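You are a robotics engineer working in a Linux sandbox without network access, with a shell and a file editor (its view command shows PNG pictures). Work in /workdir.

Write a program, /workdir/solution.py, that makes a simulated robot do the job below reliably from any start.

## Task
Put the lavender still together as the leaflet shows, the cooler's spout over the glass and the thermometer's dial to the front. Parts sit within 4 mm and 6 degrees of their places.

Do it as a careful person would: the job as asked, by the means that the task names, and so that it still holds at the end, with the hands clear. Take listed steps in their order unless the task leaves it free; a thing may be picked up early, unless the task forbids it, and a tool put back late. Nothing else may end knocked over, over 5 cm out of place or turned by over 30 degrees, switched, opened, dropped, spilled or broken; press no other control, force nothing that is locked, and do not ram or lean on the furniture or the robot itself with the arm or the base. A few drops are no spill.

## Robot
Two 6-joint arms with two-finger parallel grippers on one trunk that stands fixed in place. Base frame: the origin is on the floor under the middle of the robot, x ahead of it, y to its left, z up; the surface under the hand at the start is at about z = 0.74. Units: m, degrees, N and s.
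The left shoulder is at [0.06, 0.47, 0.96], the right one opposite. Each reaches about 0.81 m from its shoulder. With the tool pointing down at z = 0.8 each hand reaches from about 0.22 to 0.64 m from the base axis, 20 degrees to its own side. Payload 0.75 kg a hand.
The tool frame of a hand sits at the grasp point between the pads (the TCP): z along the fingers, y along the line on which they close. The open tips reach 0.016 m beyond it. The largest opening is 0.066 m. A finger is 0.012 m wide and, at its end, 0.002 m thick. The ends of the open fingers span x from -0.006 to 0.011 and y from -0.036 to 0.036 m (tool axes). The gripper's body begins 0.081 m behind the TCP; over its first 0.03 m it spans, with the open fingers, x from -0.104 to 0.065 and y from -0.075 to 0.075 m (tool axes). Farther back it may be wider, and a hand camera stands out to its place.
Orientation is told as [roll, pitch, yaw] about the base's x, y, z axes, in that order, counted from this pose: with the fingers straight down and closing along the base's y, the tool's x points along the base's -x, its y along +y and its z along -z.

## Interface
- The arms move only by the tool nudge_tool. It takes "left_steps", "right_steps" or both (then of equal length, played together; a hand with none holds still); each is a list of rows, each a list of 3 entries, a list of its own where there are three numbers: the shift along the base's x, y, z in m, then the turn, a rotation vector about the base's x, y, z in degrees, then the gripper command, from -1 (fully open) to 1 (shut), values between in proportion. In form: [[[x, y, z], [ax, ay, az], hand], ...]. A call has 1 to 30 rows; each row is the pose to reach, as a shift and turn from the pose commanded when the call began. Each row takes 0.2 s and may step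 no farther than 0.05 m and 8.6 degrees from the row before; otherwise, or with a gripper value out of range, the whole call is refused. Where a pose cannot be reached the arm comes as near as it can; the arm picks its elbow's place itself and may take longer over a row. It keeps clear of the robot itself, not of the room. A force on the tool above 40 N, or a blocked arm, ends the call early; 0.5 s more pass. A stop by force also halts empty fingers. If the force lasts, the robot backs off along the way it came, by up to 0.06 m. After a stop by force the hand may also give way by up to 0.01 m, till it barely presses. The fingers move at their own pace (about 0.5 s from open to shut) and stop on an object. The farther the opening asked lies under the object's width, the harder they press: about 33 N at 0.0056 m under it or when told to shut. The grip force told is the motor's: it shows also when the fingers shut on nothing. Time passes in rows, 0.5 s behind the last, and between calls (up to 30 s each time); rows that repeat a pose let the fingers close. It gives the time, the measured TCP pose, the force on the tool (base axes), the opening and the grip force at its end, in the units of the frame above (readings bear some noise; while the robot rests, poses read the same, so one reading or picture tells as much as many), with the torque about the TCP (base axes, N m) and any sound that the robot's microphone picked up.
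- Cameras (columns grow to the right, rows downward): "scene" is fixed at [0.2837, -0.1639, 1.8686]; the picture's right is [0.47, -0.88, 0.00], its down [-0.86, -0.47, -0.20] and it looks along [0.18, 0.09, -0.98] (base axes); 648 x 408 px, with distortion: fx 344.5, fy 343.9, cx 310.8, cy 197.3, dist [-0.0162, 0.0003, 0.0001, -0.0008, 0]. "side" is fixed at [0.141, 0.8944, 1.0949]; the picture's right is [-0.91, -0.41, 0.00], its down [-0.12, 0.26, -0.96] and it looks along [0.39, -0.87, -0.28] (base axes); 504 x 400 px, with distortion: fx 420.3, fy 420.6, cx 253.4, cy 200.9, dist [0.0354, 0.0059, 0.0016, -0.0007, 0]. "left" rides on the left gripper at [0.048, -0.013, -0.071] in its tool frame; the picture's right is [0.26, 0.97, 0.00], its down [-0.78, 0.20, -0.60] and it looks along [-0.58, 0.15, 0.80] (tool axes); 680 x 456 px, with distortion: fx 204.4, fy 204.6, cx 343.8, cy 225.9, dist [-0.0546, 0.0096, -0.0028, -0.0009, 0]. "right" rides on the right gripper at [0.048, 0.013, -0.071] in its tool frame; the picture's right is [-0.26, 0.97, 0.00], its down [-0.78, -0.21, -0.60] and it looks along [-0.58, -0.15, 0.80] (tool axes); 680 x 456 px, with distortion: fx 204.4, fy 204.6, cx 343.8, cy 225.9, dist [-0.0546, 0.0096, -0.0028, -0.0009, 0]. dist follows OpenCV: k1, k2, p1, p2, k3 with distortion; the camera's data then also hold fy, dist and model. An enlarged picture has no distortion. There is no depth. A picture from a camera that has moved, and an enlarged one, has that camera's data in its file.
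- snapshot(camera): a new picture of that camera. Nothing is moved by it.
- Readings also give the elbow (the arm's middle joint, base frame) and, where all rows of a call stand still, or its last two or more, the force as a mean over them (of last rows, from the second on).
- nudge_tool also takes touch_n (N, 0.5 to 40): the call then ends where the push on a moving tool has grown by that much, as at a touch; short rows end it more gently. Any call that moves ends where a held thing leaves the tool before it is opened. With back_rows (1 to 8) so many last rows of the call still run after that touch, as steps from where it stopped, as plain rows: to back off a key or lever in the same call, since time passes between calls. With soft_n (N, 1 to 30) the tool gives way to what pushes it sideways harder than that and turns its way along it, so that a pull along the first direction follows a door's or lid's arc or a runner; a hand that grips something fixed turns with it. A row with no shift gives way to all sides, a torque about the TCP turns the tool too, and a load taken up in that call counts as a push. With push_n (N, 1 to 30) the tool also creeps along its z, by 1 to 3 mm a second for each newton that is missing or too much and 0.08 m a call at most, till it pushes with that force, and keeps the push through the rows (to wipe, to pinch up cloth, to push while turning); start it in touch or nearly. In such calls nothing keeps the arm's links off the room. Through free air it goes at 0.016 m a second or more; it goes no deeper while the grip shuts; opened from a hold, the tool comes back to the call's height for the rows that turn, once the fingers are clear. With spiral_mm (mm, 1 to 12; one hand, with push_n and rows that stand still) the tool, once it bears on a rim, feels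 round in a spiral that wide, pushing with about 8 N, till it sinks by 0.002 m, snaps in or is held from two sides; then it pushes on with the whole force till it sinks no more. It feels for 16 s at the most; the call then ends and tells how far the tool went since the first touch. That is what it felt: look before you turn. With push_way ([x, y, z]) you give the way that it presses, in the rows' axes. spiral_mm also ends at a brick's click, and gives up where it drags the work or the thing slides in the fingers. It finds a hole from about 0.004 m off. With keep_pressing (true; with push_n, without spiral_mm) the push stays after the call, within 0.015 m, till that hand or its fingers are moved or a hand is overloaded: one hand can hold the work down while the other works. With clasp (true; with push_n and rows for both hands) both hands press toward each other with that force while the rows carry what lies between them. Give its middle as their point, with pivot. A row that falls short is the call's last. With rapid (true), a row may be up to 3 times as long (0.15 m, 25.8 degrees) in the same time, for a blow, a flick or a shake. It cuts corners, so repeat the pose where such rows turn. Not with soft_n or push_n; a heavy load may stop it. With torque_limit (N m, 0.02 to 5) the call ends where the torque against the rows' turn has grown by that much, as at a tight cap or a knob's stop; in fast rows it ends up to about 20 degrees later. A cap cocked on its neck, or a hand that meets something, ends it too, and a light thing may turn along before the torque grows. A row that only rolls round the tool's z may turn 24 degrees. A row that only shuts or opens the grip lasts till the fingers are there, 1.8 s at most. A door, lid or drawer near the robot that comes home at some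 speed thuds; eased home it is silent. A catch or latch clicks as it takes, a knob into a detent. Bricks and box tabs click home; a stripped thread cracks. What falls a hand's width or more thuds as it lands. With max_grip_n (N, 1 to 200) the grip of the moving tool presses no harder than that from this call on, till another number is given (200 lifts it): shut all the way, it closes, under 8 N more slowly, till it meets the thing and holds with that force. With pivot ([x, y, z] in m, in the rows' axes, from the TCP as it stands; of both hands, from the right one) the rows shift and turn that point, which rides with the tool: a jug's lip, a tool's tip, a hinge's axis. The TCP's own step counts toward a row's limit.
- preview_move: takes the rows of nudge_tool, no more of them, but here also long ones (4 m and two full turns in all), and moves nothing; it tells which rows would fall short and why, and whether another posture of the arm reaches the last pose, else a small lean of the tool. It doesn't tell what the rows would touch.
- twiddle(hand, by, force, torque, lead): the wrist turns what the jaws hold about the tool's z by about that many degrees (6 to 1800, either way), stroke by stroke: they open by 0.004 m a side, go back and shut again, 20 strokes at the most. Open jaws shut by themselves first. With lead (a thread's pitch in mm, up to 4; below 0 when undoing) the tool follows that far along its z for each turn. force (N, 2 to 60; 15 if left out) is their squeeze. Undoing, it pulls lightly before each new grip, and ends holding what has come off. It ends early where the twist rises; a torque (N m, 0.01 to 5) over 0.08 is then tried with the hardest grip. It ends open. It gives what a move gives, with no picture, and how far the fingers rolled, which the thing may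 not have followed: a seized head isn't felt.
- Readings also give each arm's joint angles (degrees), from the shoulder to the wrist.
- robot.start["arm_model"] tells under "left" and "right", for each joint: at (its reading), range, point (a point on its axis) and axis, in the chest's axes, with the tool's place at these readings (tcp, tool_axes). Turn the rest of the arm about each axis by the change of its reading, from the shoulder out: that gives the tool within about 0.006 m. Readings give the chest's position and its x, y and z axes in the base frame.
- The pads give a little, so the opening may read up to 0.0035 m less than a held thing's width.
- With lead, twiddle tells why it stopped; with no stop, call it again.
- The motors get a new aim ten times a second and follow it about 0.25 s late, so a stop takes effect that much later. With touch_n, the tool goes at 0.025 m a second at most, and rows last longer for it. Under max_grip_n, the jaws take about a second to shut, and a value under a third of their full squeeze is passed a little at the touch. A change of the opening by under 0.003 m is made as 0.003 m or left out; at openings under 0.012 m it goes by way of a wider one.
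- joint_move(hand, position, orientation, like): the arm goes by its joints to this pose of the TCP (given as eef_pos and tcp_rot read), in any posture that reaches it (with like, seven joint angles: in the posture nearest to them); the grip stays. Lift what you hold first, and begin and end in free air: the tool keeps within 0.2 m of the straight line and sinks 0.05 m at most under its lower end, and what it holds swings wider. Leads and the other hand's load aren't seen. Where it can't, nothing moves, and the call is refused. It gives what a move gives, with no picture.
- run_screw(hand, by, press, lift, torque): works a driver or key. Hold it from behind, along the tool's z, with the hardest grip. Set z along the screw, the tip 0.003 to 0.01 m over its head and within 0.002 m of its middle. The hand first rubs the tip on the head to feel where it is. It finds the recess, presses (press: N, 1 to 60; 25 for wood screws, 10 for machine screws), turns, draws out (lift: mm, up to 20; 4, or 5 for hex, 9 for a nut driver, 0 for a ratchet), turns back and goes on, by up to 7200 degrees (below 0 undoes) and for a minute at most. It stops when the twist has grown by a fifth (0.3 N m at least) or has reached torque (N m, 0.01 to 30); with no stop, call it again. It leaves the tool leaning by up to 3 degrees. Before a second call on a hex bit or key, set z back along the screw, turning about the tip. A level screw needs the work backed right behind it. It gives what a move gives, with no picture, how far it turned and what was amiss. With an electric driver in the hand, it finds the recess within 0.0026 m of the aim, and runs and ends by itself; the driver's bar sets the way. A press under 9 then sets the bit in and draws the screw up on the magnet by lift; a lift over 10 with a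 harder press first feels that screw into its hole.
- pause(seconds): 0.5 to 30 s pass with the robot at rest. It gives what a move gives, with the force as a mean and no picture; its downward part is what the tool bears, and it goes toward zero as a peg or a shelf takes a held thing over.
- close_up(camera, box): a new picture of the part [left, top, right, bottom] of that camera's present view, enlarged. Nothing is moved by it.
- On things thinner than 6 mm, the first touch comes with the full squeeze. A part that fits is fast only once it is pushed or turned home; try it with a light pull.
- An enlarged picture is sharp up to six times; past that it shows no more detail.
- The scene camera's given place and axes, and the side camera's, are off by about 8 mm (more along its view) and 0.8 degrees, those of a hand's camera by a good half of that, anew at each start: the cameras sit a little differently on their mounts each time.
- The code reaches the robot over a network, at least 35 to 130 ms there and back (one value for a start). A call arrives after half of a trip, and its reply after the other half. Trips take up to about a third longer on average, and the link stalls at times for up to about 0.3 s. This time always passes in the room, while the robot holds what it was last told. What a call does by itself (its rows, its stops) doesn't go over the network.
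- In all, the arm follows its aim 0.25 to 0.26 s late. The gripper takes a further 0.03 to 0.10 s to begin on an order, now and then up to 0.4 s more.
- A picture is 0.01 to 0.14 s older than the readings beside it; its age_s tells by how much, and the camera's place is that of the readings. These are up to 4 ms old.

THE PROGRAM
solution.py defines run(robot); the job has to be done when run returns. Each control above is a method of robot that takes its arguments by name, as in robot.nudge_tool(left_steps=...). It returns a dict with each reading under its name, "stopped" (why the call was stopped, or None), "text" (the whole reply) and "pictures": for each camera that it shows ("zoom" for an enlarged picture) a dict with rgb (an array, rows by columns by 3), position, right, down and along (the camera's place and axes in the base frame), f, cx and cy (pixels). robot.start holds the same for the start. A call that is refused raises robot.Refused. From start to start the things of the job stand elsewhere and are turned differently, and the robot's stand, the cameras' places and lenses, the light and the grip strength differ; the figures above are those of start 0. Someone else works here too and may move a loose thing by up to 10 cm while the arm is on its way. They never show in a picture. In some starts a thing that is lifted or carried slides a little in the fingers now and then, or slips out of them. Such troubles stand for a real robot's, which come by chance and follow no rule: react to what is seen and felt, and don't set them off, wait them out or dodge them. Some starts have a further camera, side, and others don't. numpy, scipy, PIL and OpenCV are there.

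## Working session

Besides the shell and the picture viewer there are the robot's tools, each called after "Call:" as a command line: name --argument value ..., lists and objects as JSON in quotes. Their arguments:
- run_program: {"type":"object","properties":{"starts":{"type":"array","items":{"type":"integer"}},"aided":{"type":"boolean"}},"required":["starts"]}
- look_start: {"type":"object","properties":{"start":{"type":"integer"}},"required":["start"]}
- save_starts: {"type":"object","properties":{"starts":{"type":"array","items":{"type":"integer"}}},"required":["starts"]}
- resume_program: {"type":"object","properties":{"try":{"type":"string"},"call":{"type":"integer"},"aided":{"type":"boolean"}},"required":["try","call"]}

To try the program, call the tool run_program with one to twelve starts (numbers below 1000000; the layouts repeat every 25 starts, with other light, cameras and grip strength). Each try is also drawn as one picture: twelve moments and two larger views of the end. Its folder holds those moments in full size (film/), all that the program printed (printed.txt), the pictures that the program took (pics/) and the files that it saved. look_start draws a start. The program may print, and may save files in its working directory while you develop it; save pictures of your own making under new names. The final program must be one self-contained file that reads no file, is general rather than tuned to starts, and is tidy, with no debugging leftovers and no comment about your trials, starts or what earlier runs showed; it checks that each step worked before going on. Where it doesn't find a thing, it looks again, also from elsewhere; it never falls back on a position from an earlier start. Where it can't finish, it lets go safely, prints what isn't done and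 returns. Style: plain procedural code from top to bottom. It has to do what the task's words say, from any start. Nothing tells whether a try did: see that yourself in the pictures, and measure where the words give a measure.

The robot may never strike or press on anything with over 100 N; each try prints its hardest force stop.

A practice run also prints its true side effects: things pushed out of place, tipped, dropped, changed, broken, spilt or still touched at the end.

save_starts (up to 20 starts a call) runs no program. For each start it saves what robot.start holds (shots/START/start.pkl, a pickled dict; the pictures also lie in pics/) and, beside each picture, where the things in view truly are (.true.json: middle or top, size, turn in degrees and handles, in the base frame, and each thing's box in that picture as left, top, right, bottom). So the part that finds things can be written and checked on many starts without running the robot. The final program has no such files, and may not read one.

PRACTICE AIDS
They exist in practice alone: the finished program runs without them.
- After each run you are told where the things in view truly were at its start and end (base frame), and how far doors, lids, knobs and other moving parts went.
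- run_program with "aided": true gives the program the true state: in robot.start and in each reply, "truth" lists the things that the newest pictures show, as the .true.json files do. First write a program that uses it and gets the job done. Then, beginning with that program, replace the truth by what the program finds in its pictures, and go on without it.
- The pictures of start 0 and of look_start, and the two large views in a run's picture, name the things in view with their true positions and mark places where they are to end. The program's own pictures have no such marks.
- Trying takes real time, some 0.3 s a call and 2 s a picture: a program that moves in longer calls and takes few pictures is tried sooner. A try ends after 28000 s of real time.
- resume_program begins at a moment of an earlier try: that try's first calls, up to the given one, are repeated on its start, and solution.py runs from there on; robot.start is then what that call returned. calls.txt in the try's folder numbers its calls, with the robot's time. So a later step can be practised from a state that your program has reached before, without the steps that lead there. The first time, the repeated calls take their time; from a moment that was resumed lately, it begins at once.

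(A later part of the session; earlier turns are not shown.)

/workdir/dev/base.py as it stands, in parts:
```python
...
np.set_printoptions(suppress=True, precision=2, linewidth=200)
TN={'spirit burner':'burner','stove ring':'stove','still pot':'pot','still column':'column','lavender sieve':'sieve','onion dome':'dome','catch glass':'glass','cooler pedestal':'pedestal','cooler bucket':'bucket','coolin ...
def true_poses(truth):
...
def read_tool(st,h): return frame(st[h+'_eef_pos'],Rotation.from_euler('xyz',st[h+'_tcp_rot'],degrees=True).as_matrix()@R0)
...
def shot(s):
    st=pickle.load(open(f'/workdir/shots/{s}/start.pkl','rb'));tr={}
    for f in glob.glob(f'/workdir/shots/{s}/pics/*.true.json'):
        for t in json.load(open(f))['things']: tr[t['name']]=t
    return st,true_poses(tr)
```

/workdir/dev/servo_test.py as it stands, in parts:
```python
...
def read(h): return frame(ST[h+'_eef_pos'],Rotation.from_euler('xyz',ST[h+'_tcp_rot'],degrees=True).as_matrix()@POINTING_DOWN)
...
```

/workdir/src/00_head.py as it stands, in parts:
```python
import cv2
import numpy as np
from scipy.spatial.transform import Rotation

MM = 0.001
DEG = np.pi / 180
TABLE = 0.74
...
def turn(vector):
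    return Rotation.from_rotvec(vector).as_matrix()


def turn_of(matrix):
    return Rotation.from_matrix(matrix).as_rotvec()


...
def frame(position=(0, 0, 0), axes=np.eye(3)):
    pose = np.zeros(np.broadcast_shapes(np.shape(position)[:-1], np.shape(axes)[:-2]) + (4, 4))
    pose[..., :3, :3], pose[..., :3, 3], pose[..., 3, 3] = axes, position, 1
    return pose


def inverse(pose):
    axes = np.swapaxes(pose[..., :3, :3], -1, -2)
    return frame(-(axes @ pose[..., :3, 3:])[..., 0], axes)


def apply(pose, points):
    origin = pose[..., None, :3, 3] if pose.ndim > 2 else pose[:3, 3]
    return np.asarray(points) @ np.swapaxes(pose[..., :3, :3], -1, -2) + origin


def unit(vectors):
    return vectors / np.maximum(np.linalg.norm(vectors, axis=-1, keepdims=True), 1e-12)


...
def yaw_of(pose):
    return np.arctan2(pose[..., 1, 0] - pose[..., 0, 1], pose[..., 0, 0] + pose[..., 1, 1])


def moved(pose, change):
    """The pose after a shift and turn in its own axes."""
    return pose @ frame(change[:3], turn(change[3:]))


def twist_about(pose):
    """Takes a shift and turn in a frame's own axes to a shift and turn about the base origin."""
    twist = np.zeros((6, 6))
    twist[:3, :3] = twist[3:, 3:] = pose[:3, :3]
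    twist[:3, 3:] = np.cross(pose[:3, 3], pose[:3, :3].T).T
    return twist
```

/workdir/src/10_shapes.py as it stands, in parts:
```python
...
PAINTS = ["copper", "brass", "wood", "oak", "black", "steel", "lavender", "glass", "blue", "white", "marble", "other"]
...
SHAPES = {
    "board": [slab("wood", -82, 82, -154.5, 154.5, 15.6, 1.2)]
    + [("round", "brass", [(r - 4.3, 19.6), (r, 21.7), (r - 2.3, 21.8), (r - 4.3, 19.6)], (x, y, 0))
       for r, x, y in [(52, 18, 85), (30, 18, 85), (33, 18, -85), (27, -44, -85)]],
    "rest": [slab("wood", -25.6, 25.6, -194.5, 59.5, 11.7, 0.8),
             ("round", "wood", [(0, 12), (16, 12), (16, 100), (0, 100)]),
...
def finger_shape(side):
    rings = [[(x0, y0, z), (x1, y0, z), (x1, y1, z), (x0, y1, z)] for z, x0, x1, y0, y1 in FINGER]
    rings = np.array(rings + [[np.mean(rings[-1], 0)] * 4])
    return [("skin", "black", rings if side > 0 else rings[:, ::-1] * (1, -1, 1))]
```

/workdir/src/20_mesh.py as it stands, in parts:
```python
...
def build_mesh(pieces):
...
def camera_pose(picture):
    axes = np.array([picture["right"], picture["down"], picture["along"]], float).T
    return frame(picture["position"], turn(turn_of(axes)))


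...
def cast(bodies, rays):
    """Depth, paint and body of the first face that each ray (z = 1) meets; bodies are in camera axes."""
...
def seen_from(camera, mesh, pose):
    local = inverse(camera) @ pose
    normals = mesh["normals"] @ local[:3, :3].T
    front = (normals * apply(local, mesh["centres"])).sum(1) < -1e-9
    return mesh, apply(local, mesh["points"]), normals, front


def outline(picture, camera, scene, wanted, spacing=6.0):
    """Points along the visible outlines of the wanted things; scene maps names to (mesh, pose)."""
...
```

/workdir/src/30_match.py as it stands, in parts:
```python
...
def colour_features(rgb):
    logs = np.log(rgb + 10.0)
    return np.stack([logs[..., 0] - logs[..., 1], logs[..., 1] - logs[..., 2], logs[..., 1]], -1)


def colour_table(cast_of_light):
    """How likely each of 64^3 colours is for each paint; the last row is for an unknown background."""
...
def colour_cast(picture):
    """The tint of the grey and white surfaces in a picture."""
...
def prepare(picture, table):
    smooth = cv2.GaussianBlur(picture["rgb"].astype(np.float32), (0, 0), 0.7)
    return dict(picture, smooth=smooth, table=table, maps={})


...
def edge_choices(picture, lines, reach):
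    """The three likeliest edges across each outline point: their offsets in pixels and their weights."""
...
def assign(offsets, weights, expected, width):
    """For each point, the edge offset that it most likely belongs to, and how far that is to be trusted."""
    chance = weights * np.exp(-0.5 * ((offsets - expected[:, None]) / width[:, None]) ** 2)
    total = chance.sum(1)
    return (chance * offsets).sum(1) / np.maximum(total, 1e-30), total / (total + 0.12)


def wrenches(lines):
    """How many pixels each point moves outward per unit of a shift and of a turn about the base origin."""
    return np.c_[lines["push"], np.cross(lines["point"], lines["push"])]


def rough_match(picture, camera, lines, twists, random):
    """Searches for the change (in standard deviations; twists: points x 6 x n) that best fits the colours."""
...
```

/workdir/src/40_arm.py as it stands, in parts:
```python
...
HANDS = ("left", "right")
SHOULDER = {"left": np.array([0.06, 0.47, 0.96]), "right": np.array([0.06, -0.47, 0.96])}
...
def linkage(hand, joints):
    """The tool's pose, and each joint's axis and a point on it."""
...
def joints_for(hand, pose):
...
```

```bash
cd /workdir && sed -i 's/^import cv2$/import cv2/; s/^from scipy.spatial.transform import Rotation/from scipy.spatial import cKDTree\nfrom scipy.spatial.transform import Rotation/' src/00_head.py && cat >> src/40_arm.py <<'E'


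# Balls (x, y, z, radius in mm, tool axes) that fill the right gripper's body and one of its shut fingers.
BODY_BALLS = np.array([(x, y, -92, 16) for x in (-7, 7) for y in range(-62, 63, 31)]
                      + [(x, y, z, 24) for x in (-90, -55, -20, -2) for y in (-6, 6) for z in (-127,)]
                      + [(52, 13, -85, 17), (30, 8, -92, 11), (0, 0, -160, 35), (0, 0, -200, 38)], float)
FINGER_BALLS = np.array([(x, y, z, r) for xs, y, z, r in [
    ((2.5, 7.5), 1.5, 13, 3), ((0, 8), 3, 5, 3.5), ((-3, 9), 5, -5, 5), ((-5, 11), 8, -17, 6.5),
    ((-8, 11), 12, -30, 8.5), ((-12, 17), 15, -46, 11), ((-6, 10), 16, -65, 12)] for x in xs], float)


def hand_balls(hand, width):
    """Balls in tool axes that fill a gripper, the fingers' first."""
    finger = FINGER_BALLS * MM + (0, width / 2, 0, 0)
    return np.r_[finger, finger * (1, -1, 1, 1), BODY_BALLS * MM * (1, 1 if hand == "right" else -1, 1, 1)]


def arm_balls(hand, joints):
    """Balls in the base frame that fill the upper arm and the forearm."""
    shoulder, elbow, wrist = (linkage(hand, joints)[2][..., k, None, :] for k in (0, 2, 3))
    parts = np.linspace(0, 1, 7)[:, None]
    centres = np.concatenate([shoulder + parts * (elbow - shoulder), elbow + parts * (wrist - elbow)], -2)
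    radii = np.r_[np.full(7, 0.065), np.linspace(0.05, 0.035, 7)]
    return np.concatenate([centres, np.broadcast_to(radii[:, None], centres.shape[:-1] + (1,))], -1)
E
cat > src/50_belief.py <<'E'


# ---------------------------------------------------------------- what is believed about the room

MESHES = {name: build_mesh(pieces) for name, pieces in SHAPES.items()}
FINGER_MESHES = {side: build_mesh(finger_shape(side)) for side in (-1, 1)}
ROUND = ("burner", "glass", "pedestal", "column", "sieve", "dome")
MOUNTS = {"left": frame((0.048, -0.013, -0.0705), turn(np.array([-31.17, -24.0, 72.44]) * DEG)),
          "right": frame((0.048, 0.013, -0.0705), turn(np.array([-25.71, -33.37, 100.8]) * DEG))}
LINKS = ("base", "joints", "flange", "tool", "camera")
BLOCKS = [f"{hand} {link}" for hand in HANDS for link in LINKS] + ["scene camera", "side camera"] + list(SHAPES)
SLOT = {block: slice(6 * k, 6 * k + 6) for k, block in enumerate(BLOCKS)}
UNKNOWNS = 6 * len(BLOCKS)


def spread(shift, angle):
    """Six standard deviations from millimetres and degrees."""
    return np.r_[np.broadcast_to(shift, 3) * MM, np.broadcast_to(angle, 3) * DEG]


SHAKE = spread(0.5, 0.09)


def first_belief(pictures):
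    """Each frame's pose in its parent's, and one covariance of all their errors."""
    belief = {"value": {}, "parent": {}, "cov": np.zeros((UNKNOWNS, UNKNOWNS)), "joints": {}, "width": {}}
    for hand in HANDS:
        parent = None
        for link, value, deviation in zip(LINKS, (
                frame(SHOULDER[hand]), np.zeros(6), frame((-0.0006, 0, -0.0018)), frame(), MOUNTS[hand]), (
                spread((4, 4, 2), (0.25, 0.3, 0.7)), np.array([0.05, 0.6, 0.6, 2.3, 2.3, 0.05]) * DEG,
                spread((0.8, 0.8, 1.1), (0.25, 0.25, 2.6)), SHAKE, spread((3, 3, 6), 0.45))):
            belief = with_frame(belief, f"{hand} {link}", value, deviation, parent)
            parent = f"{hand} {link}"
    for camera in {"scene", "side"} & set(pictures):
        belief = with_frame(belief, camera + " camera", camera_pose(pictures[camera]), spread((8, 8, 16), 0.8))
    return belief


def with_frame(belief, block, value, deviation, parent=None):
    """The belief with all that it held about this frame replaced."""
    cov = belief["cov"].copy()
    cov[SLOT[block]] = cov[:, SLOT[block]] = 0
    cov[SLOT[block], SLOT[block]] = np.diag(deviation ** 2)
    return dict(belief, cov=cov, value={**belief["value"], block: value}, parent={**belief["parent"], block: parent})


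def without(belief, name):
    return dict(belief, value={block: value for block, value in belief["value"].items() if block != name})


def things_in(belief):
    return [name for name in SHAPES if name in belief["value"]]


def traced(belief, block):
    """A frame's pose in the base frame, and its twist about the base origin per unit of each unknown."""
    if block is None:
        return np.eye(4), np.zeros((6, UNKNOWNS))
    pose, twists = traced(belief, belief["parent"][block])
    hand, _, link = block.partition(" ")
    if link == "joints":
        base = pose @ frame(-SHOULDER[hand])
        tool, axes, points = linkage(hand, belief["joints"][hand] + belief["value"][block])
        axes = axes @ base[:3, :3].T
        twists[:, SLOT[block]] = np.c_[np.cross(apply(base, points), axes), axes].T
        return base @ tool, twists
    pose = pose @ belief["value"][block]
    twists[:, SLOT[block]] = twist_about(pose)
    return pose, twists


def pose_of(belief, block):
    return traced(belief, block)[0]


def joints_to_reach(belief, hand, poses):
    """The joint readings at which the tool truly has these poses."""
    base, offsets, flange, shake = (belief["value"][f"{hand} {link}"] for link in LINKS[:4])
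    return joints_for(hand, frame(SHOULDER[hand]) @ inverse(base) @ poses @ inverse(flange @ shake)) - offsets


def corrected(belief, change):
    return dict(belief, value={
        block: value + change[SLOT[block]] if value.ndim == 1 else moved(value, change[SLOT[block]])
        for block, value in belief["value"].items()})


def loosened(belief, block, deviation, pivot=None):
    """The belief after a frame may have shifted and turned by this much, in the axes of the pivot's pose."""
    lever = np.eye(6) if pivot is None else twist_about(inverse(pose_of(belief, block)) @ pivot)
    noise = lever * deviation
    if block in ROUND:
        noise[5] = 0
    cov = belief["cov"].copy()
    cov[SLOT[block], SLOT[block]] += noise @ noise.T
    return dict(belief, cov=cov)


def fastened(belief, name, parent):
    """The belief that this thing from now on moves with that frame."""
    (pose, twists), (carrier, carrier_twists) = traced(belief, name), traced(belief, parent)
    mixing = np.eye(UNKNOWNS)
    mixing[SLOT[name]] = twist_about(inverse(pose)) @ (twists - carrier_twists)
    return dict(belief, cov=mixing @ belief["cov"] @ mixing.T, parent={**belief["parent"], name: parent},
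                value={**belief["value"], name: inverse(carrier) @ pose})


def after_move(belief, hand, joints, width):
    """The belief with an arm's new readings; the play in its joints is forgotten as it moves."""
    way = np.abs(joints - belief["joints"].get(hand, joints)).max()
    belief = dict(belief, joints={**belief["joints"], hand: joints}, width={**belief["width"], hand: width})
    if way < 0.05 * DEG:
        return belief
    block, kept = hand + " tool", 0.95 * np.exp(-way / (15 * DEG))
    shake, cov = belief["value"][block], belief["cov"].copy()
    cov[SLOT[block]] *= kept
    cov[:, SLOT[block]] *= kept
    cov[SLOT[block], SLOT[block]] += np.diag(SHAKE ** 2 * (1 - kept ** 2))
    shake = frame(kept * shake[:3, 3], turn(kept * turn_of(shake[:3, :3])))
    return dict(belief, cov=cov, value={**belief["value"], block: shake})


# ---------------------------------------------------------------- learning from a picture

def hidden_by_arms(belief, camera_name, origin, points):
    balls = []
    for hand in HANDS:
        if hand != camera_name:
            body = hand_balls(hand, 0)[2 * len(FINGER_BALLS):]
            balls += [arm_balls(hand, belief["joints"][hand]),
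                      np.c_[apply(pose_of(belief, hand + " tool"), body[:, :3]), body[:, 3]]]
    balls = np.concatenate(balls)
    centres, rays = balls[:, :3] - origin, points - origin
    along = np.clip(unit(rays) @ centres.T, 0, np.linalg.norm(rays, axis=1)[:, None])
    return ((centres ** 2).sum(1) - 2 * along * (unit(rays) @ centres.T) + along ** 2 < balls[:, 3] ** 2).any(1)


def expected_lines(belief, picture, names, spacing=5.0):
    """The outline points expected in a picture, each with its twist against the camera per unknown."""
    camera, camera_twists = traced(belief, picture["camera"] + " camera")
    scene, twists = {}, {}
    for name in things_in(belief):
        pose, twists[name] = traced(belief, name)
        scene[name] = MESHES[name], pose
    for hand in HANDS:
        tool, tool_twists = traced(belief, hand + " tool")
        for side, mesh in FINGER_MESHES.items():
            finger = f"{hand} finger {side}"
            scene[finger] = mesh, tool @ frame((0, side * (belief["width"][hand] / 2 - 0.0003), 0))
            twists[finger] = tool_twists
    lines = outline(picture, camera, scene, names, spacing)
    if lines is None:
        return None
    keep = ~hidden_by_arms(belief, picture["camera"], camera[:3, 3], lines["point"])
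    lines = {key: value[keep] for key, value in lines.items()}
    lines["body"] = np.array([names.index(name) for name in lines["name"]], int)
    return dict(lines, camera=camera, twists=np.array([twists[name] - camera_twists for name in names])) \
        if keep.sum() > 5 else None


def root_of(cov):
    values, axes = np.linalg.eigh(cov)
    return axes[:, values > 1e-14] * np.sqrt(values[values > 1e-14])


def slopes_of(lines, root):
    """How many pixels each outline point moves outward per standard deviation of each unknown."""
    slopes, forces = np.zeros((len(lines["body"]), root.shape[1])), wrenches(lines)
    for body, twists in enumerate(lines["twists"]):
        slopes[lines["body"] == body] = forces[lines["body"] == body] @ (twists @ root)
    return slopes


def fitted(belief, picture, names, seed=0):
    """The belief after the named outlines are laid on the picture's edges; also each one's size and fit."""
    root = root_of(belief["cov"])
    state = np.zeros(root.shape[1])
    lines = expected_lines(belief, picture, names)
    if lines is None:
        return belief, {}
    slopes = slopes_of(lines, root)
    doubt = np.median(np.linalg.norm(slopes, axis=1))
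    if doubt > 2.5:
        main = np.linalg.eigh(slopes.T @ slopes)[1][:, ::-1][:, :6]
        twists = (lines["twists"] @ (root @ main))[lines["body"]]
        state = main @ rough_match(picture, lines["camera"], lines, twists, np.random.default_rng(seed))[0]
    for slack in (1, 0.5, 0.2, 0) if doubt > 2.5 else (1, 0.4, 0):
        if state.any():
            lines = expected_lines(corrected(belief, root @ state), picture, names)
            if lines is None:
                return belief, {}
            slopes = slopes_of(lines, root)
        blur = np.hypot(0.8, 0.35 * MM * lines["scale"])
        width = np.hypot(blur, slack * np.clip(1.5 * np.linalg.norm(slopes, axis=1), 1, 4.5))
        offsets, weights = edge_choices(picture, lines, int(np.clip(2.2 * width.max(), 4, 12)))
        counts = np.bincount(lines["body"], minlength=len(names))
        share = np.minimum(1, 50 / counts[lines["body"]])
        step = np.zeros(len(state))
        for _ in range(3):
            aims, trust = assign(offsets, weights, slopes @ step, width)
            weighted = slopes.T * (trust * share / width ** 2)
            information = np.eye(len(state)) + weighted @ slopes
            step = np.linalg.solve(information, weighted @ aims - state)
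        state = state + step
    belief = dict(corrected(belief, root @ state), cov=root @ np.linalg.solve(information, root.T))
    return belief, {name: (counts[k], trust[lines["body"] == k].mean()) for k, name in enumerate(names) if counts[k]}
E
cat > dev/t_fit.py <<'E'
exec(open('dev/base.py').read())
def set_arms(b,st):
    for h in HANDS: b=after_move(b,h,joints_for(h,read_tool(st,h)),st[h+'_width'])
    return b
def truth_belief(b,T,sd=.4):
    for n in T: b=with_frame(b,n,T[n],spread((sd,sd,.1),(.05,.05,0 if n in ROUND else .5)))
    return with_frame(b,'board',frame([.512,0,TABLE]),spread((3,3,.1),(.05,.05,.5)))
if __name__=='__main__':
  for s in (0,10,4):
    truth,OUT=pickle.load(open(f'runs/008_start{s}/data.pkl','rb'));T=true_poses(truth)
    T0,cams,Q=pickle.load(open(f'dev/loc{s}.pkl','rb'))
    b=first_belief({r['cam']:r['pics'][0][1] for r in OUT});b=truth_belief(b,T);tabs={}
    for i,r in enumerate(OUT):
        c=r['cam'];P=r['pics'][0][1]
        if c not in tabs: tabs[c]=colour_table(colour_cast(P))
        P=prepare(dict(P,camera=c),tabs[c]);b=set_arms(b,r['st']);t=time.time()
        pre=pose_of(b,c+' camera')
        if c in HANDS: b,qf=fitted(b,P,[f'{c} finger {k}' for k in (-1,1)])
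        else: qf={}
        b,q=fitted(b,P,things_in(b))
        post=pose_of(b,c+' camera');d=inverse(cams[i])@post;d0=inverse(pre)@post
        print(s,i,c,r['tag'],'%.2fs'%(time.time()-t),'step %.1f %.2f'%(np.linalg.norm(d0[:3,3])/MM,np.linalg.norm(turn_of(d0[:3,:3]))/DEG),'vs loc %.1f %.2f'%(np.linalg.norm(d[:3,3])/MM,np.linalg.norm(turn_of(d[:3,:3]))/DEG),' '.join('%.2f'%v[1] for v in qf.values()),'|',' '.join('%s%d:%d'%(n[:3],v[0],v[1]*100) for n,v in q.items()))
    break
E
python3 dev/t_fit.py
```

```text
0 0 scene  0.34s step 8.5 0.89 vs loc 2.2 0.04  | boa156:47 res51:63 bur13:75 gla28:54 sto71:66 ped18:73 pot46:71 buc52:56 col39:58 coi81:64 sie24:55 dom28:64 pip38:63 dia11:85
0 1 side  0.28s step 10.3 0.62 vs loc 1.6 0.07  | boa109:53 res29:73 bur22:78 gla8:12 sto155:75 ped14:80 pot72:75 buc49:58 col53:53 coi74:49 sie11:68 dom35:74 pip31:77 dia12:74
0 2 left rand 0.61s step 3.4 2.49 vs loc 0.4 0.04 0.82 0.84 | boa403:82 res29:84 bur51:78 gla70:56 buc134:61 col32:63 dom104:71
0 3 left rand 0.36s step 1.7 0.84 vs loc 0.2 0.10 0.72 0.85 | boa545:80 res39:74 gla15:31 ped17:87 buc71:58 coi102:50 sie14:64 pip20:79 dia17:49
0 4 left rand 0.12s step 0.5 0.15 vs loc 0.5 0.02 0.81 0.84 | boa353:81 res14:53 bur29:79 gla57:53 pot18:87 buc132:55 col100:56 dom63:56
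0 5 left rand 0.12s step 0.4 0.06 vs loc 1.1 0.18 0.71 0.84 | boa168:55 res27:69 bur28:77 gla15:39 sto197:74 ped13:82 pot74:66 buc51:60 col80:52 coi77:49 sie15:53 dom14:81 pip32:81 dia13:66
0 6 left rand 0.17s step 0.3 0.04 vs loc 0.5 0.05 0.82 0.84 | boa21:88 res36:83 bur44:80 dom140:69 pip3:81 dia57:65
0 7 left rand 0.15s step 0.5 0.33 vs loc 0.7 0.15 0.81 0.84 | boa316:61 res11:50 bur38:76 gla35:46 ped4:34 pot28:87 buc95:53 col119:53 dom78:68 pip2:15
0 8 left rand 0.14s step 0.2 0.09 vs loc 1.0 0.11 0.81 0.85 | boa291:74 res39:69 bur19:71 gla32:47 ped37:86 pot93:72 buc104:60 col91:50 coi154:47 sie42:58 dom54:74 pip19:73 dia15:55
0 9 left rand 0.14s step 0.0 0.02 vs loc 1.5 0.24 0.78 0.84 | boa32:85 res88:75 gla32:54 ped23:85 buc131:57 coi185:50 sie18:65 pip54:79 dia28:60
0 10 left rand 0.15s step 0.2 0.08 vs loc 0.4 0.06 0.82 0.84 | boa91:80 res81:73 bur51:75 gla6:84 dom114:62 pip59:72 dia25:79
0 11 left rand 0.17s step 0.5 0.07 vs loc 1.5 0.35 0.82 0.82 | bur30:78 col80:51 dom77:65
0 12 left rand 0.16s step 0.5 0.04 vs loc 0.8 0.13 0.81 0.85 | boa317:83 res68:72 bur38:78 col84:50 dom85:65 pip2:80 dia26:80
0 13 left rand 0.14s step 0.8 0.03 vs loc 0.8 0.11 0.83 0.85 | boa249:59 res26:64 bur16:74 gla23:28 sto194:76 pot102:66 buc90:51 col57:53 dom43:77 pip12:73
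0 14 left rand 0.07s step 0.0 0.00 vs loc 2.7 2.27 0.83 0.84 | 
0 15 left rand 0.13s step 0.5 0.04 vs loc 1.0 0.08 0.79 0.84 | boa137:86 res53:72 gla32:51 ped32:85 buc120:53 coi60:62 sie31:62 pip47:76 dia21:52
0 16 left rand 0.12s step 0.4 0.13 vs loc 1.2 0.16 0.81 0.84 | res72:74 bur30:68 gla59:47 buc10:82 dom70:64 pip54:79 dia21:65
0 17 left rand 0.15s step 0.2 0.08 vs loc 0.4 0.05 0.82 0.85 | boa310:72 res29:73 bur22:77 gla26:27 ped34:87 pot102:73 buc99:60 col45:69 coi252:53 sie18:62 dom62:66 pip14:72 dia16:51
0 18 left rand 0.15s step 0.5 0.07 vs loc 0.3 0.10 0.70 0.85 | boa227:66 res39:71 bur22:88 gla20:52 ped18:85 pot148:71 buc63:60 col152:53 coi94:46 sie18:67 dom85:65 pip37:77 dia15:54
0 19 left rand 0.15s step 0.3 0.05 vs loc 0.5 0.04 0.81 0.85 | boa314:76 res24:65 bur28:84 ped20:87 pot4:88 buc71:54 col42:48 coi152:51 sie21:61 dom90:72 pip21:76 dia14:63
0 20 left rand 0.15s step 0.2 0.05 vs loc 1.2 0.10 0.82 0.82 | bur29:82 sto13:88 col12:74 dom54:56
0 21 left rand 0.14s step 0.3 0.03 vs loc 0.4 0.05 0.81 0.84 | boa282:74 res40:70 bur26:78 pot126:72 buc6:23 col102:50 coi70:53 dom65:65 pip32:79 dia17:57
0 22 left rand 0.14s step 0.5 0.07 vs loc 0.4 0.09 0.78 0.84 | boa255:66 res35:69 bur24:76 gla21:46 pot138:67 buc45:56 col131:49 dom67:71 pip38:79 dia14:41
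0 23 left rand 0.15s step 0.5 0.05 vs loc 1.0 0.16 0.82 0.84 | boa263:67 bur27:76 sto29:83 ped25:87 pot114:69 buc73:50 col93:52 coi208:53 sie35:63 dom58:70
0 24 left rand 0.15s step 0.4 0.04 vs loc 0.8 0.16 0.68 0.85 | boa372:81 res11:73 gla22:47 ped19:86 buc76:57 coi100:45 sie17:55 pip25:82
0 25 left rand 0.20s step 0.5 0.08 vs loc 6.4 0.99 0.82 0.84 | bur44:69 dom69:65
0 26 left low 0.17s step 0.4 0.09 vs loc 0.7 0.12 0.77 0.85 | boa781:80 res41:77 ped9:74 buc77:57 coi141:52 sie11:62 pip40:79 dia19:49
0 27 left low 0.16s step 0.3 0.06 vs loc 0.6 0.13 0.75 0.85 | boa804:86 res38:71 gla21:54 ped6:77 buc73:57 coi150:52 pip36:81 dia20:70
0 28 left front 0.18s step 0.5 0.10 vs loc 0.2 0.06 0.79 0.84 | boa573:82 res10:67 bur26:78 gla55:38 ped1:86 buc212:66 dom105:68 pip8:49
0 29 left fingers 0.14s step 0.4 0.03 vs loc 3.7 0.45 0.82 0.84 | boa256:74 res35:69 bur30:80 pot131:72 col104:52 coi8:53 dom67:68 pip29:78 dia17:43
0 30 left fingers 0.14s step 0.1 0.02 vs loc 3.5 0.40 0.80 0.84 | boa223:75 res31:69 bur30:76 pot128:72 col106:49 coi50:52 dom67:66 pip18:68 dia17:50
0 31 left fingers 0.13s step 0.1 0.01 vs loc 3.4 0.38 0.76 0.83 | boa201:75 res7:67 bur30:76 pot127:74 col103:52 coi80:41 dom67:66 dia6:64
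0 32 left fingers 0.14s step 0.1 0.03 vs loc 3.2 0.35 0.68 0.77 | boa191:74 bur30:78 pot130:73 buc11:49 col104:52 coi106:42 dom67:70
0 33 left fingers 0.15s step 0.2 0.04 vs loc 3.3 0.32 0.81 0.82 | boa200:71 bur29:77 ped22:85 pot128:72 buc21:58 col102:52 coi167:53 sie30:66 dom67:71
0 34 right rand 0.48s step 8.4 2.28 vs loc 0.6 0.06 0.83 0.84 | boa175:78 res108:72 bur12:70 gla78:69 buc26:88 col78:46 dom63:66 pip84:78 dia22:48
0 35 right rand 0.18s step 1.0 0.19 vs loc 1.1 0.18 0.84 0.83 | bur22:75 sto36:78 col36:50 dom47:65
0 36 right rand 0.13s step 1.2 0.16 vs loc 1.5 0.33 0.85 0.78 | boa412:83 bur6:72 pot11:76 col42:58 dom45:69
0 37 right rand 0.13s step 0.6 0.22 vs loc 0.4 0.05 0.82 0.81 | boa147:79 res97:71 gla67:56 ped35:66 pot42:85 buc84:61 pip65:71 dia19:66
0 38 right rand 0.15s step 0.8 0.08 vs loc 1.1 0.12 0.83 0.83 | boa325:81 res165:76 bur15:68 sto25:75 pot73:75 dom44:74 pip9:37 dia44:70
0 39 right rand 0.12s step 0.7 0.06 vs loc 0.7 0.06 0.82 0.83 | boa115:74 res117:68 gla87:61 pot14:74 buc181:49 pip99:79 dia19:53
0 40 right rand 0.11s step 0.4 0.07 vs loc 4.3 0.82 0.80 0.84 | res23:86 pip128:79
0 41 right rand 0.13s step 0.4 0.05 vs loc 2.4 0.81 0.83 0.83 | bur29:76 dom59:67
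0 42 right rand 0.13s step 0.5 0.04 vs loc 0.6 0.10 0.79 0.83 | boa208:76 res94:73 gla55:49 ped44:82 buc123:54 coi169:47 sie60:55 pip82:76 dia24:68
0 43 right rand 0.12s step 0.2 0.06 vs loc 0.7 0.07 0.83 0.82 | boa149:87 bur14:70 sto103:72 pot79:75 col53:57 dom53:72
0 44 right rand 0.13s step 0.4 0.06 vs loc 1.2 0.16 0.83 0.84 | boa354:73 res74:74 bur3:88 gla46:57 ped46:74 buc124:59 coi83:61 sie54:59 dom34:67 pip61:77 dia18:57
0 45 right rand 0.12s step 0.1 0.09 vs loc 2.9 0.30 0.83 0.81 | bur18:76 sto39:75 col44:61 dom50:67
0 46 right rand 0.12s step 0.5 0.04 vs loc 0.5 0.05 0.82 0.83 | boa200:75 res108:71 gla86:58 pot32:87 buc121:52 pip91:78 dia21:70
0 47 right rand 0.12s step 0.7 0.07 vs loc 1.0 0.13 0.82 0.67 | boa550:83 bur13:79 sto73:72 pot74:73 col36:61 dom49:73
0 48 right rand 0.16s step 0.6 0.10 vs loc 0.5 0.05 0.84 0.83 | boa143:85 res127:73 gla100:65 buc53:66 pip91:79 dia29:68
0 49 right rand 0.13s step 1.0 0.08 vs loc 0.8 0.07 0.83 0.65 | boa320:75 res38:69 bur12:85 sto55:74 pot67:73 buc13:74 col39:56 dom36:79 dia38:67
0 50 right rand 0.16s step 0.6 0.06 vs loc 0.6 0.10 0.83 0.82 | boa470:79 res111:74 bur1:88 gla112:70 ped5:89 buc125:58 dom31:62 pip53:82 dia24:51
0 51 right rand 0.13s step 0.4 0.04 vs loc 1.1 0.10 0.83 0.71 | boa221:65 res199:84 bur7:65 sto55:67 pot49:72 buc109:49 col27:58 dom28:71 pip65:75 dia30:69
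0 52 right rand 0.11s step 0.3 0.05 vs loc 0.6 0.08 0.83 0.82 | boa165:79 res127:74 bur3:85 pot12:76 buc67:54 dom14:57 pip130:78 dia24:73
0 53 right rand 0.11s step 0.4 0.09 vs loc 0.8 0.05 0.83 0.83 | boa176:74 res114:70 gla74:57 pot40:76 buc102:49 pip99:76 dia21:67
0 54 right rand 0.12s step 0.2 0.05 vs loc 0.7 0.09 0.84 0.65 | boa344:72 bur7:63 sto39:64 pot58:66 col28:67 dom35:72
0 55 right rand 0.15s step 0.4 0.04 vs loc 5.3 1.43 0.84 0.81 | pip30:89
0 56 right rand 0.13s step 0.2 0.05 vs loc 0.5 0.07 0.78 0.84 | boa203:84 res62:78 gla22:64 ped75:76 buc194:60 sie78:57 pip67:76 dia26:55
0 57 right rand 0.12s step 0.2 0.04 vs loc 0.7 0.05 0.81 0.81 | boa294:76 res128:78 bur13:72 gla12:82 pot18:74 buc149:46 col24:49 dom41:78 pip64:78 dia27:65
0 58 right low 0.13s step 0.2 0.06 vs loc 1.3 0.08 0.83 0.76 | boa688:80 bur8:75 pot67:68 col40:47 dom42:75
0 59 right low 0.13s step 0.6 0.06 vs loc 1.1 0.08 0.83 0.67 | boa734:84 pot57:75 col42:55 dom49:71
0 60 right front 0.14s step 0.5 0.02 vs loc 0.4 0.09 0.85 0.84 | boa558:82 res82:77 pot70:81 col71:56 dom12:56 pip31:76 dia37:48
0 61 right fingers 0.11s step 0.4 0.02 vs loc 1.0 0.14 0.84 0.83 | boa270:75 res95:70 bur14:78 gla66:73 ped38:78 buc195:55 col11:74 dom43:80 pip97:80 dia21:55
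0 62 right fingers 0.10s step 0.1 0.02 vs loc 0.8 0.17 0.82 0.82 | boa253:73 res90:69 bur7:73 gla67:73 ped37:76 buc193:55 dom42:77 pip96:78 dia27:58
0 63 right fingers 0.11s step 0.2 0.04 vs loc 1.0 0.18 0.78 0.78 | boa208:74 res91:70 gla73:71 ped43:77 pot2:3 buc195:52 dom9:87 pip101:81 dia26:62
0 64 right fingers 0.11s step 0.3 0.03 vs loc 1.5 0.15 0.77 0.71 | boa167:77 res91:70 gla73:71 ped42:75 pot8:65 buc197:53 pip100:80 dia26:63
0 65 right fingers 0.11s step 0.2 0.05 vs loc 1.7 0.03 0.82 0.80 | boa146:80 res90:69 gla74:69 sto62:76 ped41:75 pot32:74 buc196:54 pip100:79 dia26:63
```

```bash
cd /workdir && cat > dev/colours_collect.py <<'E'
exec(open('dev/t_fit.py').read().split("if __name__")[0])
rng=np.random.default_rng(0)
def rays_of(P,u):
    if P.get('dist') is None: xy=(u-[P['cx'],P['cy']])/P['f']
    else: xy=cv2.undistortPointsIter(u[:,None].astype('f8'),np.array([[P['f'],0,P['cx']],[0,P['fy'],P['cy']],[0,0,1.]]),np.array(P['dist']),None,None,(3,30,1e-6))[:,0]
    return np.c_[xy,np.ones(len(u))]
def labels(b,P,step=2):
    H,W=P['rgb'].shape[:2];u=np.stack(np.meshgrid(np.arange(0,W,step),np.arange(0,H,step)),-1);sh=u.shape[:2];u=u.reshape(-1,2).astype(float)
    cam=pose_of(b,P['camera']+' camera');R=rays_of(P,u)
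    sc={n:(MESHES[n],pose_of(b,n)) for n in things_in(b)}
    for h in HANDS:
        for s,m in FINGER_MESHES.items(): sc[h+str(s)]=(m,pose_of(b,h+' tool')@frame((0,s*(b['width'][h]/2-.0003),0)))
    bodies=[seen_from(cam,*v) for v in sc.values()];D=[];L=[];O=[]
    for k in range(0,len(R),8000):
        d,l,o=cast(bodies,R[k:k+8000]);D.append(d);L.append(l);O.append(o)
    D,L,O=map(np.concatenate,(D,L,O))
    Rw=R@cam[:3,:3].T;t=(TABLE-cam[2,3])/np.minimum(Rw[:,2],-1e-3);X=cam[:3,3]+Rw*np.where(L>=0,D,t)[:,None]
    L=np.where(L>=0,L,np.where((X[:,0]>.25)&(X[:,0]<.68)&(abs(X[:,1])<.55),PAINTS.index('marble'),PAINTS.index('other')))
    L[hidden_by_arms(b,P['camera'],cam[:3,3],X)]=-1
    return L.reshape(sh),O.reshape(sh),list(sc)
S={p:[] for p in PAINTS}
def harvest(b,P,q,tint,tag,n=250):
    step=1 if P['camera']=='scene' else 2
    L,O,names=labels(b,P,step);F=P['smooth'][::step,::step]
    bad=np.array([q.get(nm,(0,1 if nm not in SHAPES else 0))[1]<.4 for nm in names]+[False]);L[bad[O]]=-1
    for k,p in enumerate(PAINTS):
        m=cv2.erode((L==k).astype('u1'),np.ones((3,3),'u1'))>0
        if p=='black': m&=(O==names.index('stove'))|(rng.random(m.shape)<.02)
        px=F[m]
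        if len(px): px=px[rng.permutation(len(px))[:n]];S[p].append((tag,P['camera'],tint,px))
if __name__=='__main__':
  for s in range(25):
    st,T=shot(s);b=set_arms(truth_belief(first_belief(st['pictures']),T),st);out=[]
    for c,P in st['pictures'].items():
        tint=colour_cast(P);P=prepare(dict(P,camera=c),colour_table(tint))
        if c in HANDS: b,qf=fitted(b,P,[f'{c} finger {k}' for k in (-1,1)])
        b,q=fitted(b,P,things_in(b));n=np.array(list(q.values())).reshape(-1,2);Q=(n[:,0]@n[:,1])/max(n[:,0].sum(),1)
        out.append('%s %d %.2f %s'%(c,n[:,0].sum(),Q,tint))
        if Q>.45: harvest(b,P,q,tint,s,500)
    print(s,' | '.join(out),pose_of(b,'board')[:2,3]*1000,yaw_of(pose_of(b,'board'))/DEG,flush=True)
  for s in (0,10,4):
    truth,OUT=pickle.load(open(f'runs/008_start{s}/data.pkl','rb'));T=true_poses(truth)
    b=truth_belief(first_belief({r['cam']:r['pics'][0][1] for r in OUT}),T);tabs={};tints={}
    for i,r in enumerate(OUT):
        c=r['cam'];P=r['pics'][0][1]
        if c not in tabs: tints[c]=colour_cast(P);tabs[c]=colour_table(tints[c])
        P=prepare(dict(P,camera=c),tabs[c]);b=set_arms(b,r['st'])
        if c in HANDS: b,qf=fitted(b,P,[f'{c} finger {k}' for k in (-1,1)])
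        b,q=fitted(b,P,things_in(b))
        if i%2==0 and r['tag']!='fingers': harvest(b,P,q,tints[c],s,150)
  pickle.dump(S,open('dev/paint_samples.pkl','wb'))
E
time python3 dev/colours_collect.py
```

```text
0 scene 629 0.60 [-0.03  0.02] | right 529 0.63 [-0.05  0.  ] | left 667 0.64 [-0.03  0.  ] | side 678 0.65 [0.   0.03] [512.4   -0.06] -0.047025608182533735
1 scene 653 0.57 [-0.02  0.03] | right 622 0.65 [-0.04 -0.01] | left 707 0.62 [-0.02  0.02] | side 385 0.64 [-0.04  0.02] [512.54  -0.7 ] -0.10694622246693289
2 scene 881 0.68 [0.01 0.08] | right 509 0.61 [0.01 0.06] | left 634 0.73 [0.05 0.08] | side 660 0.61 [0.01 0.07] [512.5   -0.46] -0.012202594057869557
3 scene 719 0.63 [0.   0.04] | right 731 0.65 [-0.02  0.02] | left 579 0.62 [0.06 0.06] | side 639 0.61 [0.   0.05] [512.47   0.1 ] -0.04209624862932622
4 scene 555 0.57 [0.08 0.02] | right 756 0.66 [0.02 0.05] | left 730 0.64 [0.02 0.05] | side 782 0.62 [0.05 0.07] [512.49   0.01] -0.10640076926247898
5 scene 782 0.63 [-0.02  0.03] | right 62 0.78 [-0.03  0.05] | left 823 0.66 [-0.03 -0.  ] | side 788 0.63 [-0.04  0.03] [512.63  -0.32] 0.04506014824352051
6 scene 446 0.62 [0.07 0.08] | right 753 0.66 [0.07 0.08] | left 820 0.64 [0.08 0.08] | side 677 0.65 [0.08 0.09] [512.66  -0.33] -0.007585381144869345
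7 scene 567 0.59 [0.04 0.05] | right 803 0.65 [0.06 0.05] | left 602 0.75 [0.09 0.08] | side 851 0.66 [0.02 0.05] [512.18  -0.31] -0.02712189461662851
8 scene 556 0.58 [-0.06 -0.03] | right 689 0.65 [-0.07 -0.05] | left 630 0.57 [-0.05 -0.04] | side 476 0.60 [-0.02 -0.01] [512.4   -0.42] -0.0764702938031139
9 scene 630 0.62 [0.04 0.06] | right 642 0.61 [0.07 0.07] | left 587 0.67 [0.03 0.05] | side 584 0.63 [-0.01  0.04] [512.54  -0.19] 0.01419092939208397
10 scene 638 0.57 [0.01 0.03] | right 757 0.65 [0.08 0.08] | left 557 0.72 [0.1  0.09] | side 720 0.64 [0.01 0.04] [512.13   0.39] -0.017873504932910022
11 scene 877 0.65 [ 0.   -0.01] | right 649 0.63 [0.   0.02] | left 529 0.59 [0.06 0.05] | side 651 0.58 [ 0.01 -0.01] [512.66  -0.32] 0.017182890107621033
12 scene 637 0.63 [0.   0.02] | right 147 0.59 [0.02 0.03] | left 798 0.61 [0.01 0.04] | side 659 0.62 [0.03 0.04] [512.62  -0.42] 0.02290110551313909
13 scene 518 0.59 [0.06 0.09] | right 515 0.69 [0.06 0.08] | left 703 0.68 [0.05 0.08] | side 659 0.69 [0.07 0.11] [512.24  -0.02] -0.05353826116672778
14 scene 534 0.59 [-0.04 -0.  ] | right 609 0.64 [0.01 0.06] | left 605 0.71 [-0.04 -0.01] | side 546 0.60 [-0.04  0.02] [512.26   0.26] -0.00580891845508228
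15 scene 766 0.66 [0.04 0.06] | right 517 0.65 [0.02 0.05] | left 599 0.74 [0.04 0.11] | side 743 0.63 [0.07 0.08] [512.29  -0.38] -0.05122493252136617
16 scene 642 0.67 [0.06 0.1 ] | right 682 0.68 [0.02 0.08] | left 720 0.68 [0.06 0.08] | side 598 0.65 [0.04 0.1 ] [512.22  -0.12] 0.005828187165877674
17 scene 544 0.62 [0.02 0.07] | right 610 0.65 [0.02 0.07] | left 749 0.67 [0.01 0.08] | side 672 0.62 [0.03 0.08] [512.3   -0.43] -0.03506627730833351
18 scene 650 0.62 [0.03 0.07] | right 600 0.65 [0.04 0.04] | left 474 0.61 [0.05 0.07] | side 625 0.61 [0.03 0.07] [512.39   0.02] -0.12404402231782141
19 scene 561 0.53 [0.03 0.08] | right 557 0.64 [0.02 0.07] | left 704 0.71 [-0.01  0.06] | side 775 0.63 [0.02 0.07] [512.26  -0.04] -0.10026831192499858
20 scene 629 0.67 [0.04 0.06] | right 584 0.68 [-0.04  0.02] | left 743 0.77 [0.   0.05] | side 270 0.60 [0.01 0.05] [512.23  -0.27] -0.07644106602489806
21 scene 546 0.59 [0.04 0.11] | right 691 0.66 [0.03 0.08] | left 694 0.66 [0.06 0.11] | side 900 0.63 [0.03 0.11] [512.37  -0.08] -0.061928877877697346
22 scene 531 0.58 [-0.02  0.02] | right 753 0.67 [-0.01  0.02] | left 671 0.73 [0.03 0.04] | side 694 0.62 [0.   0.02] [512.11  -0.16] -0.04495279816548741
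23 scene 624 0.61 [0.03 0.04] | right 701 0.65 [0.03 0.04] | left 677 0.59 [0.03 0.03] | side 682 0.62 [0.04 0.04] [512.61  -0.14] -0.04486180794412015
24 scene 640 0.60 [-0.01  0.  ] | right 792 0.65 [0.01 0.06] | left 569 0.72 [-0.04  0.02] | side 674 0.61 [-0.04  0.02] [512.45  -0.41] -0.012768338960664457
real	2m33.923s
user	3m57.335s
sys	0m17.563s
```

```bash
cd /workdir && sed -i '1s/^/import os;os.environ["OPENBLAS_NUM_THREADS"]="1"\n/' dev/base.py && cat > dev/colours_fit.py <<'E'
exec(open('dev/base.py').read())
S=pickle.load(open('dev/paint_samples.pkl','rb'));rng=np.random.default_rng(0)
K={'copper':5,'brass':4,'wood':3,'oak':2,'black':2,'steel':2,'lavender':2,'glass':3,'blue':2,'white':2,'marble':3,'other':1}
rows=[];out={}
for p,L in S.items():
    px=np.concatenate([x[3] for x in L]);tint=np.concatenate([np.tile(x[2],(len(x[3]),1)) for x in L])
    clipped=np.clip((px.min(1,keepdims=True)-225)/25,0,1);F=colour_features(px)-np.c_[tint,0*tint[:,0]]*(1-clipped)
    i=rng.permutation(len(F))[:20000];F=F[i];px=px[i];k=K[p];best=None
    for rep in range(4):
        mu=F[rng.choice(len(F),k)];sd=np.tile(F.std(0),(k,1));w=np.ones(k)/k
        for it in range(60):
            d2=(((F[:,None]-mu)/sd)**2).sum(2);l=w/sd.prod(1)*(1+d2/12)**-7.5;r=l/(l.sum(1,keepdims=True)+.03);u=r*15/(12+d2)
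            w=r.sum(0)/r.sum();mu=(u.T@F)/u.sum(0)[:,None];sd=np.sqrt((u[...,None]*(F[:,None]-mu)**2).sum(0)/r.sum(0)[:,None]+np.array([.025,.03,.12])**2)
        ll=np.log(l.sum(1)+.03).mean()
        if best is None or ll>best[0]: best=(ll,w,mu,sd)
    ll,w,mu,sd=best;o=np.argsort(-w)
    out[p]=[tuple(round(float(v),2) for v in np.r_[w[j],mu[j],sd[j]]) for j in o];print(p,len(F),round(ll,2),out[p])
    q=px[rng.integers(len(px),size=3000)];q=q[np.argsort(q.sum(1))].reshape(300,10,3).transpose(1,0,2)
    rows.append(cv2.resize(q[...,::-1].astype('u1'),None,fx=4,fy=4,interpolation=0))
cv2.imwrite('v/a.png',np.vstack(rows));pickle.dump(out,open('dev/colours.pkl','wb'))
E
time python3 dev/colours_fit.py
```

```text
copper 20000 3.46 [(0.34, 0.53, 0.75, 4.54, 0.04, 0.14, 0.21), (0.32, 0.6, 1.08, 4.27, 0.05, 0.17, 0.19), (0.13, 0.89, 1.21, 3.8, 0.13, 0.2, 0.26), (0.13, 0.4, 0.35, 4.93, 0.07, 0.11, 0.25), (0.08, 1.17, 0.75, 3.19, 0.16, 0.2, 0.24)]
brass 17825 4.26 [(0.41, 0.23, 1.13, 4.74, 0.04, 0.21, 0.23), (0.37, 0.26, 1.54, 4.51, 0.04, 0.17, 0.2), (0.19, 0.18, 0.64, 5.19, 0.04, 0.15, 0.2), (0.03, 0.48, 1.28, 3.81, 0.09, 0.22, 0.3)]
wood 20000 5.34 [(0.55, 0.41, 0.69, 4.27, 0.03, 0.11, 0.19), (0.39, 0.44, 0.96, 4.05, 0.03, 0.13, 0.21), (0.06, 0.33, 0.37, 4.49, 0.05, 0.09, 0.21)]
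oak 20000 5.43 [(0.58, 0.25, 0.5, 4.9, 0.03, 0.08, 0.2), (0.42, 0.3, 0.82, 4.47, 0.03, 0.15, 0.22)]
black 20000 3.22 [(0.69, 0.1, 0.19, 3.04, 0.11, 0.15, 0.34), (0.31, 0.02, 0.01, 3.71, 0.07, 0.07, 0.8)]
steel 2516 7.76 [(0.99, -0.0, -0.0, 4.95, 0.03, 0.03, 0.25), (0.01, -0.0, -0.0, 4.95, 0.03, 0.03, 0.25)]
lavender 4080 4.82 [(0.58, 0.18, -0.57, 4.23, 0.04, 0.09, 0.26), (0.42, 0.28, -0.76, 3.74, 0.06, 0.09, 0.23)]
glass 9522 5.99 [(0.63, -0.16, -0.05, 4.84, 0.06, 0.04, 0.24), (0.21, -0.32, -0.1, 4.81, 0.06, 0.04, 0.24), (0.16, -0.09, -0.02, 4.69, 0.05, 0.04, 0.24)]Traceback (most recent call last):
  File "/workdir/dev/colours_fit.py", line 6, in <module>
    px=np.concatenate([x[3] for x in L]);tint=np.concatenate([np.tile(x[2],(len(x[3]),1)) for x in L])
ValueError: need at least one array to concatenate

real	0m9.336s
user	0m8.533s
sys	0m0.661s
```

View /workdir/v/a.png

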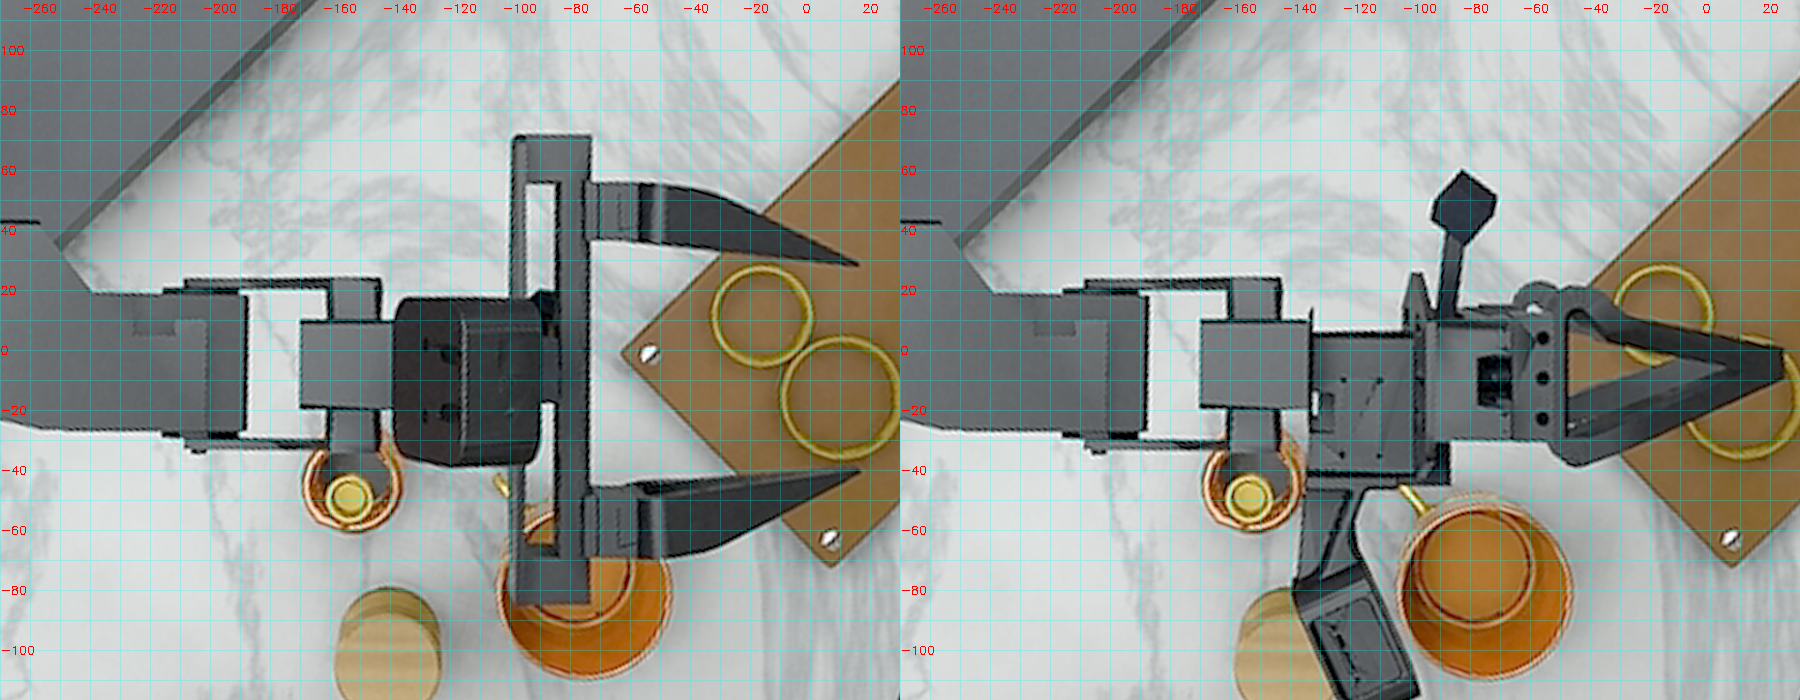

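```bash
cd /workdir && sed -i 's/^    px=np.concatenate(\[x\[3\]/    if not L: continue\n&/' dev/colours_fit.py && sed -i "s/'steel':2/'steel':1/; s/'oak':2/'oak':2/; s/'other':1/'other':3/" dev/colours_fit.py && python3 dev/colours_fit.py | tail -5
```

```text
lavender 4080 4.82 [(0.58, 0.18, -0.57, 4.23, 0.04, 0.09, 0.26), (0.42, 0.28, -0.76, 3.74, 0.06, 0.09, 0.23)]
glass 9522 5.99 [(0.68, -0.16, -0.04, 4.83, 0.06, 0.04, 0.24), (0.21, -0.32, -0.1, 4.81, 0.06, 0.04, 0.24), (0.11, -0.08, -0.01, 4.64, 0.05, 0.04, 0.24)]
white 1860 7.61 [(0.95, 0.01, 0.01, 5.36, 0.03, 0.03, 0.19), (0.05, 0.05, 0.07, 4.91, 0.03, 0.04, 0.23)]
marble 20000 8.06 [(0.53, -0.0, -0.0, 5.3, 0.03, 0.03, 0.22), (0.38, -0.0, -0.0, 5.3, 0.03, 0.03, 0.22), (0.09, -0.0, -0.0, 5.3, 0.03, 0.03, 0.22)]
other 20000 4.34 [(0.74, 0.01, 0.02, 5.09, 0.04, 0.05, 0.38), (0.16, 0.28, 0.32, 4.31, 0.17, 0.2, 0.59), (0.11, -0.86, 0.29, 4.54, 0.32, 0.07, 0.25)]
```

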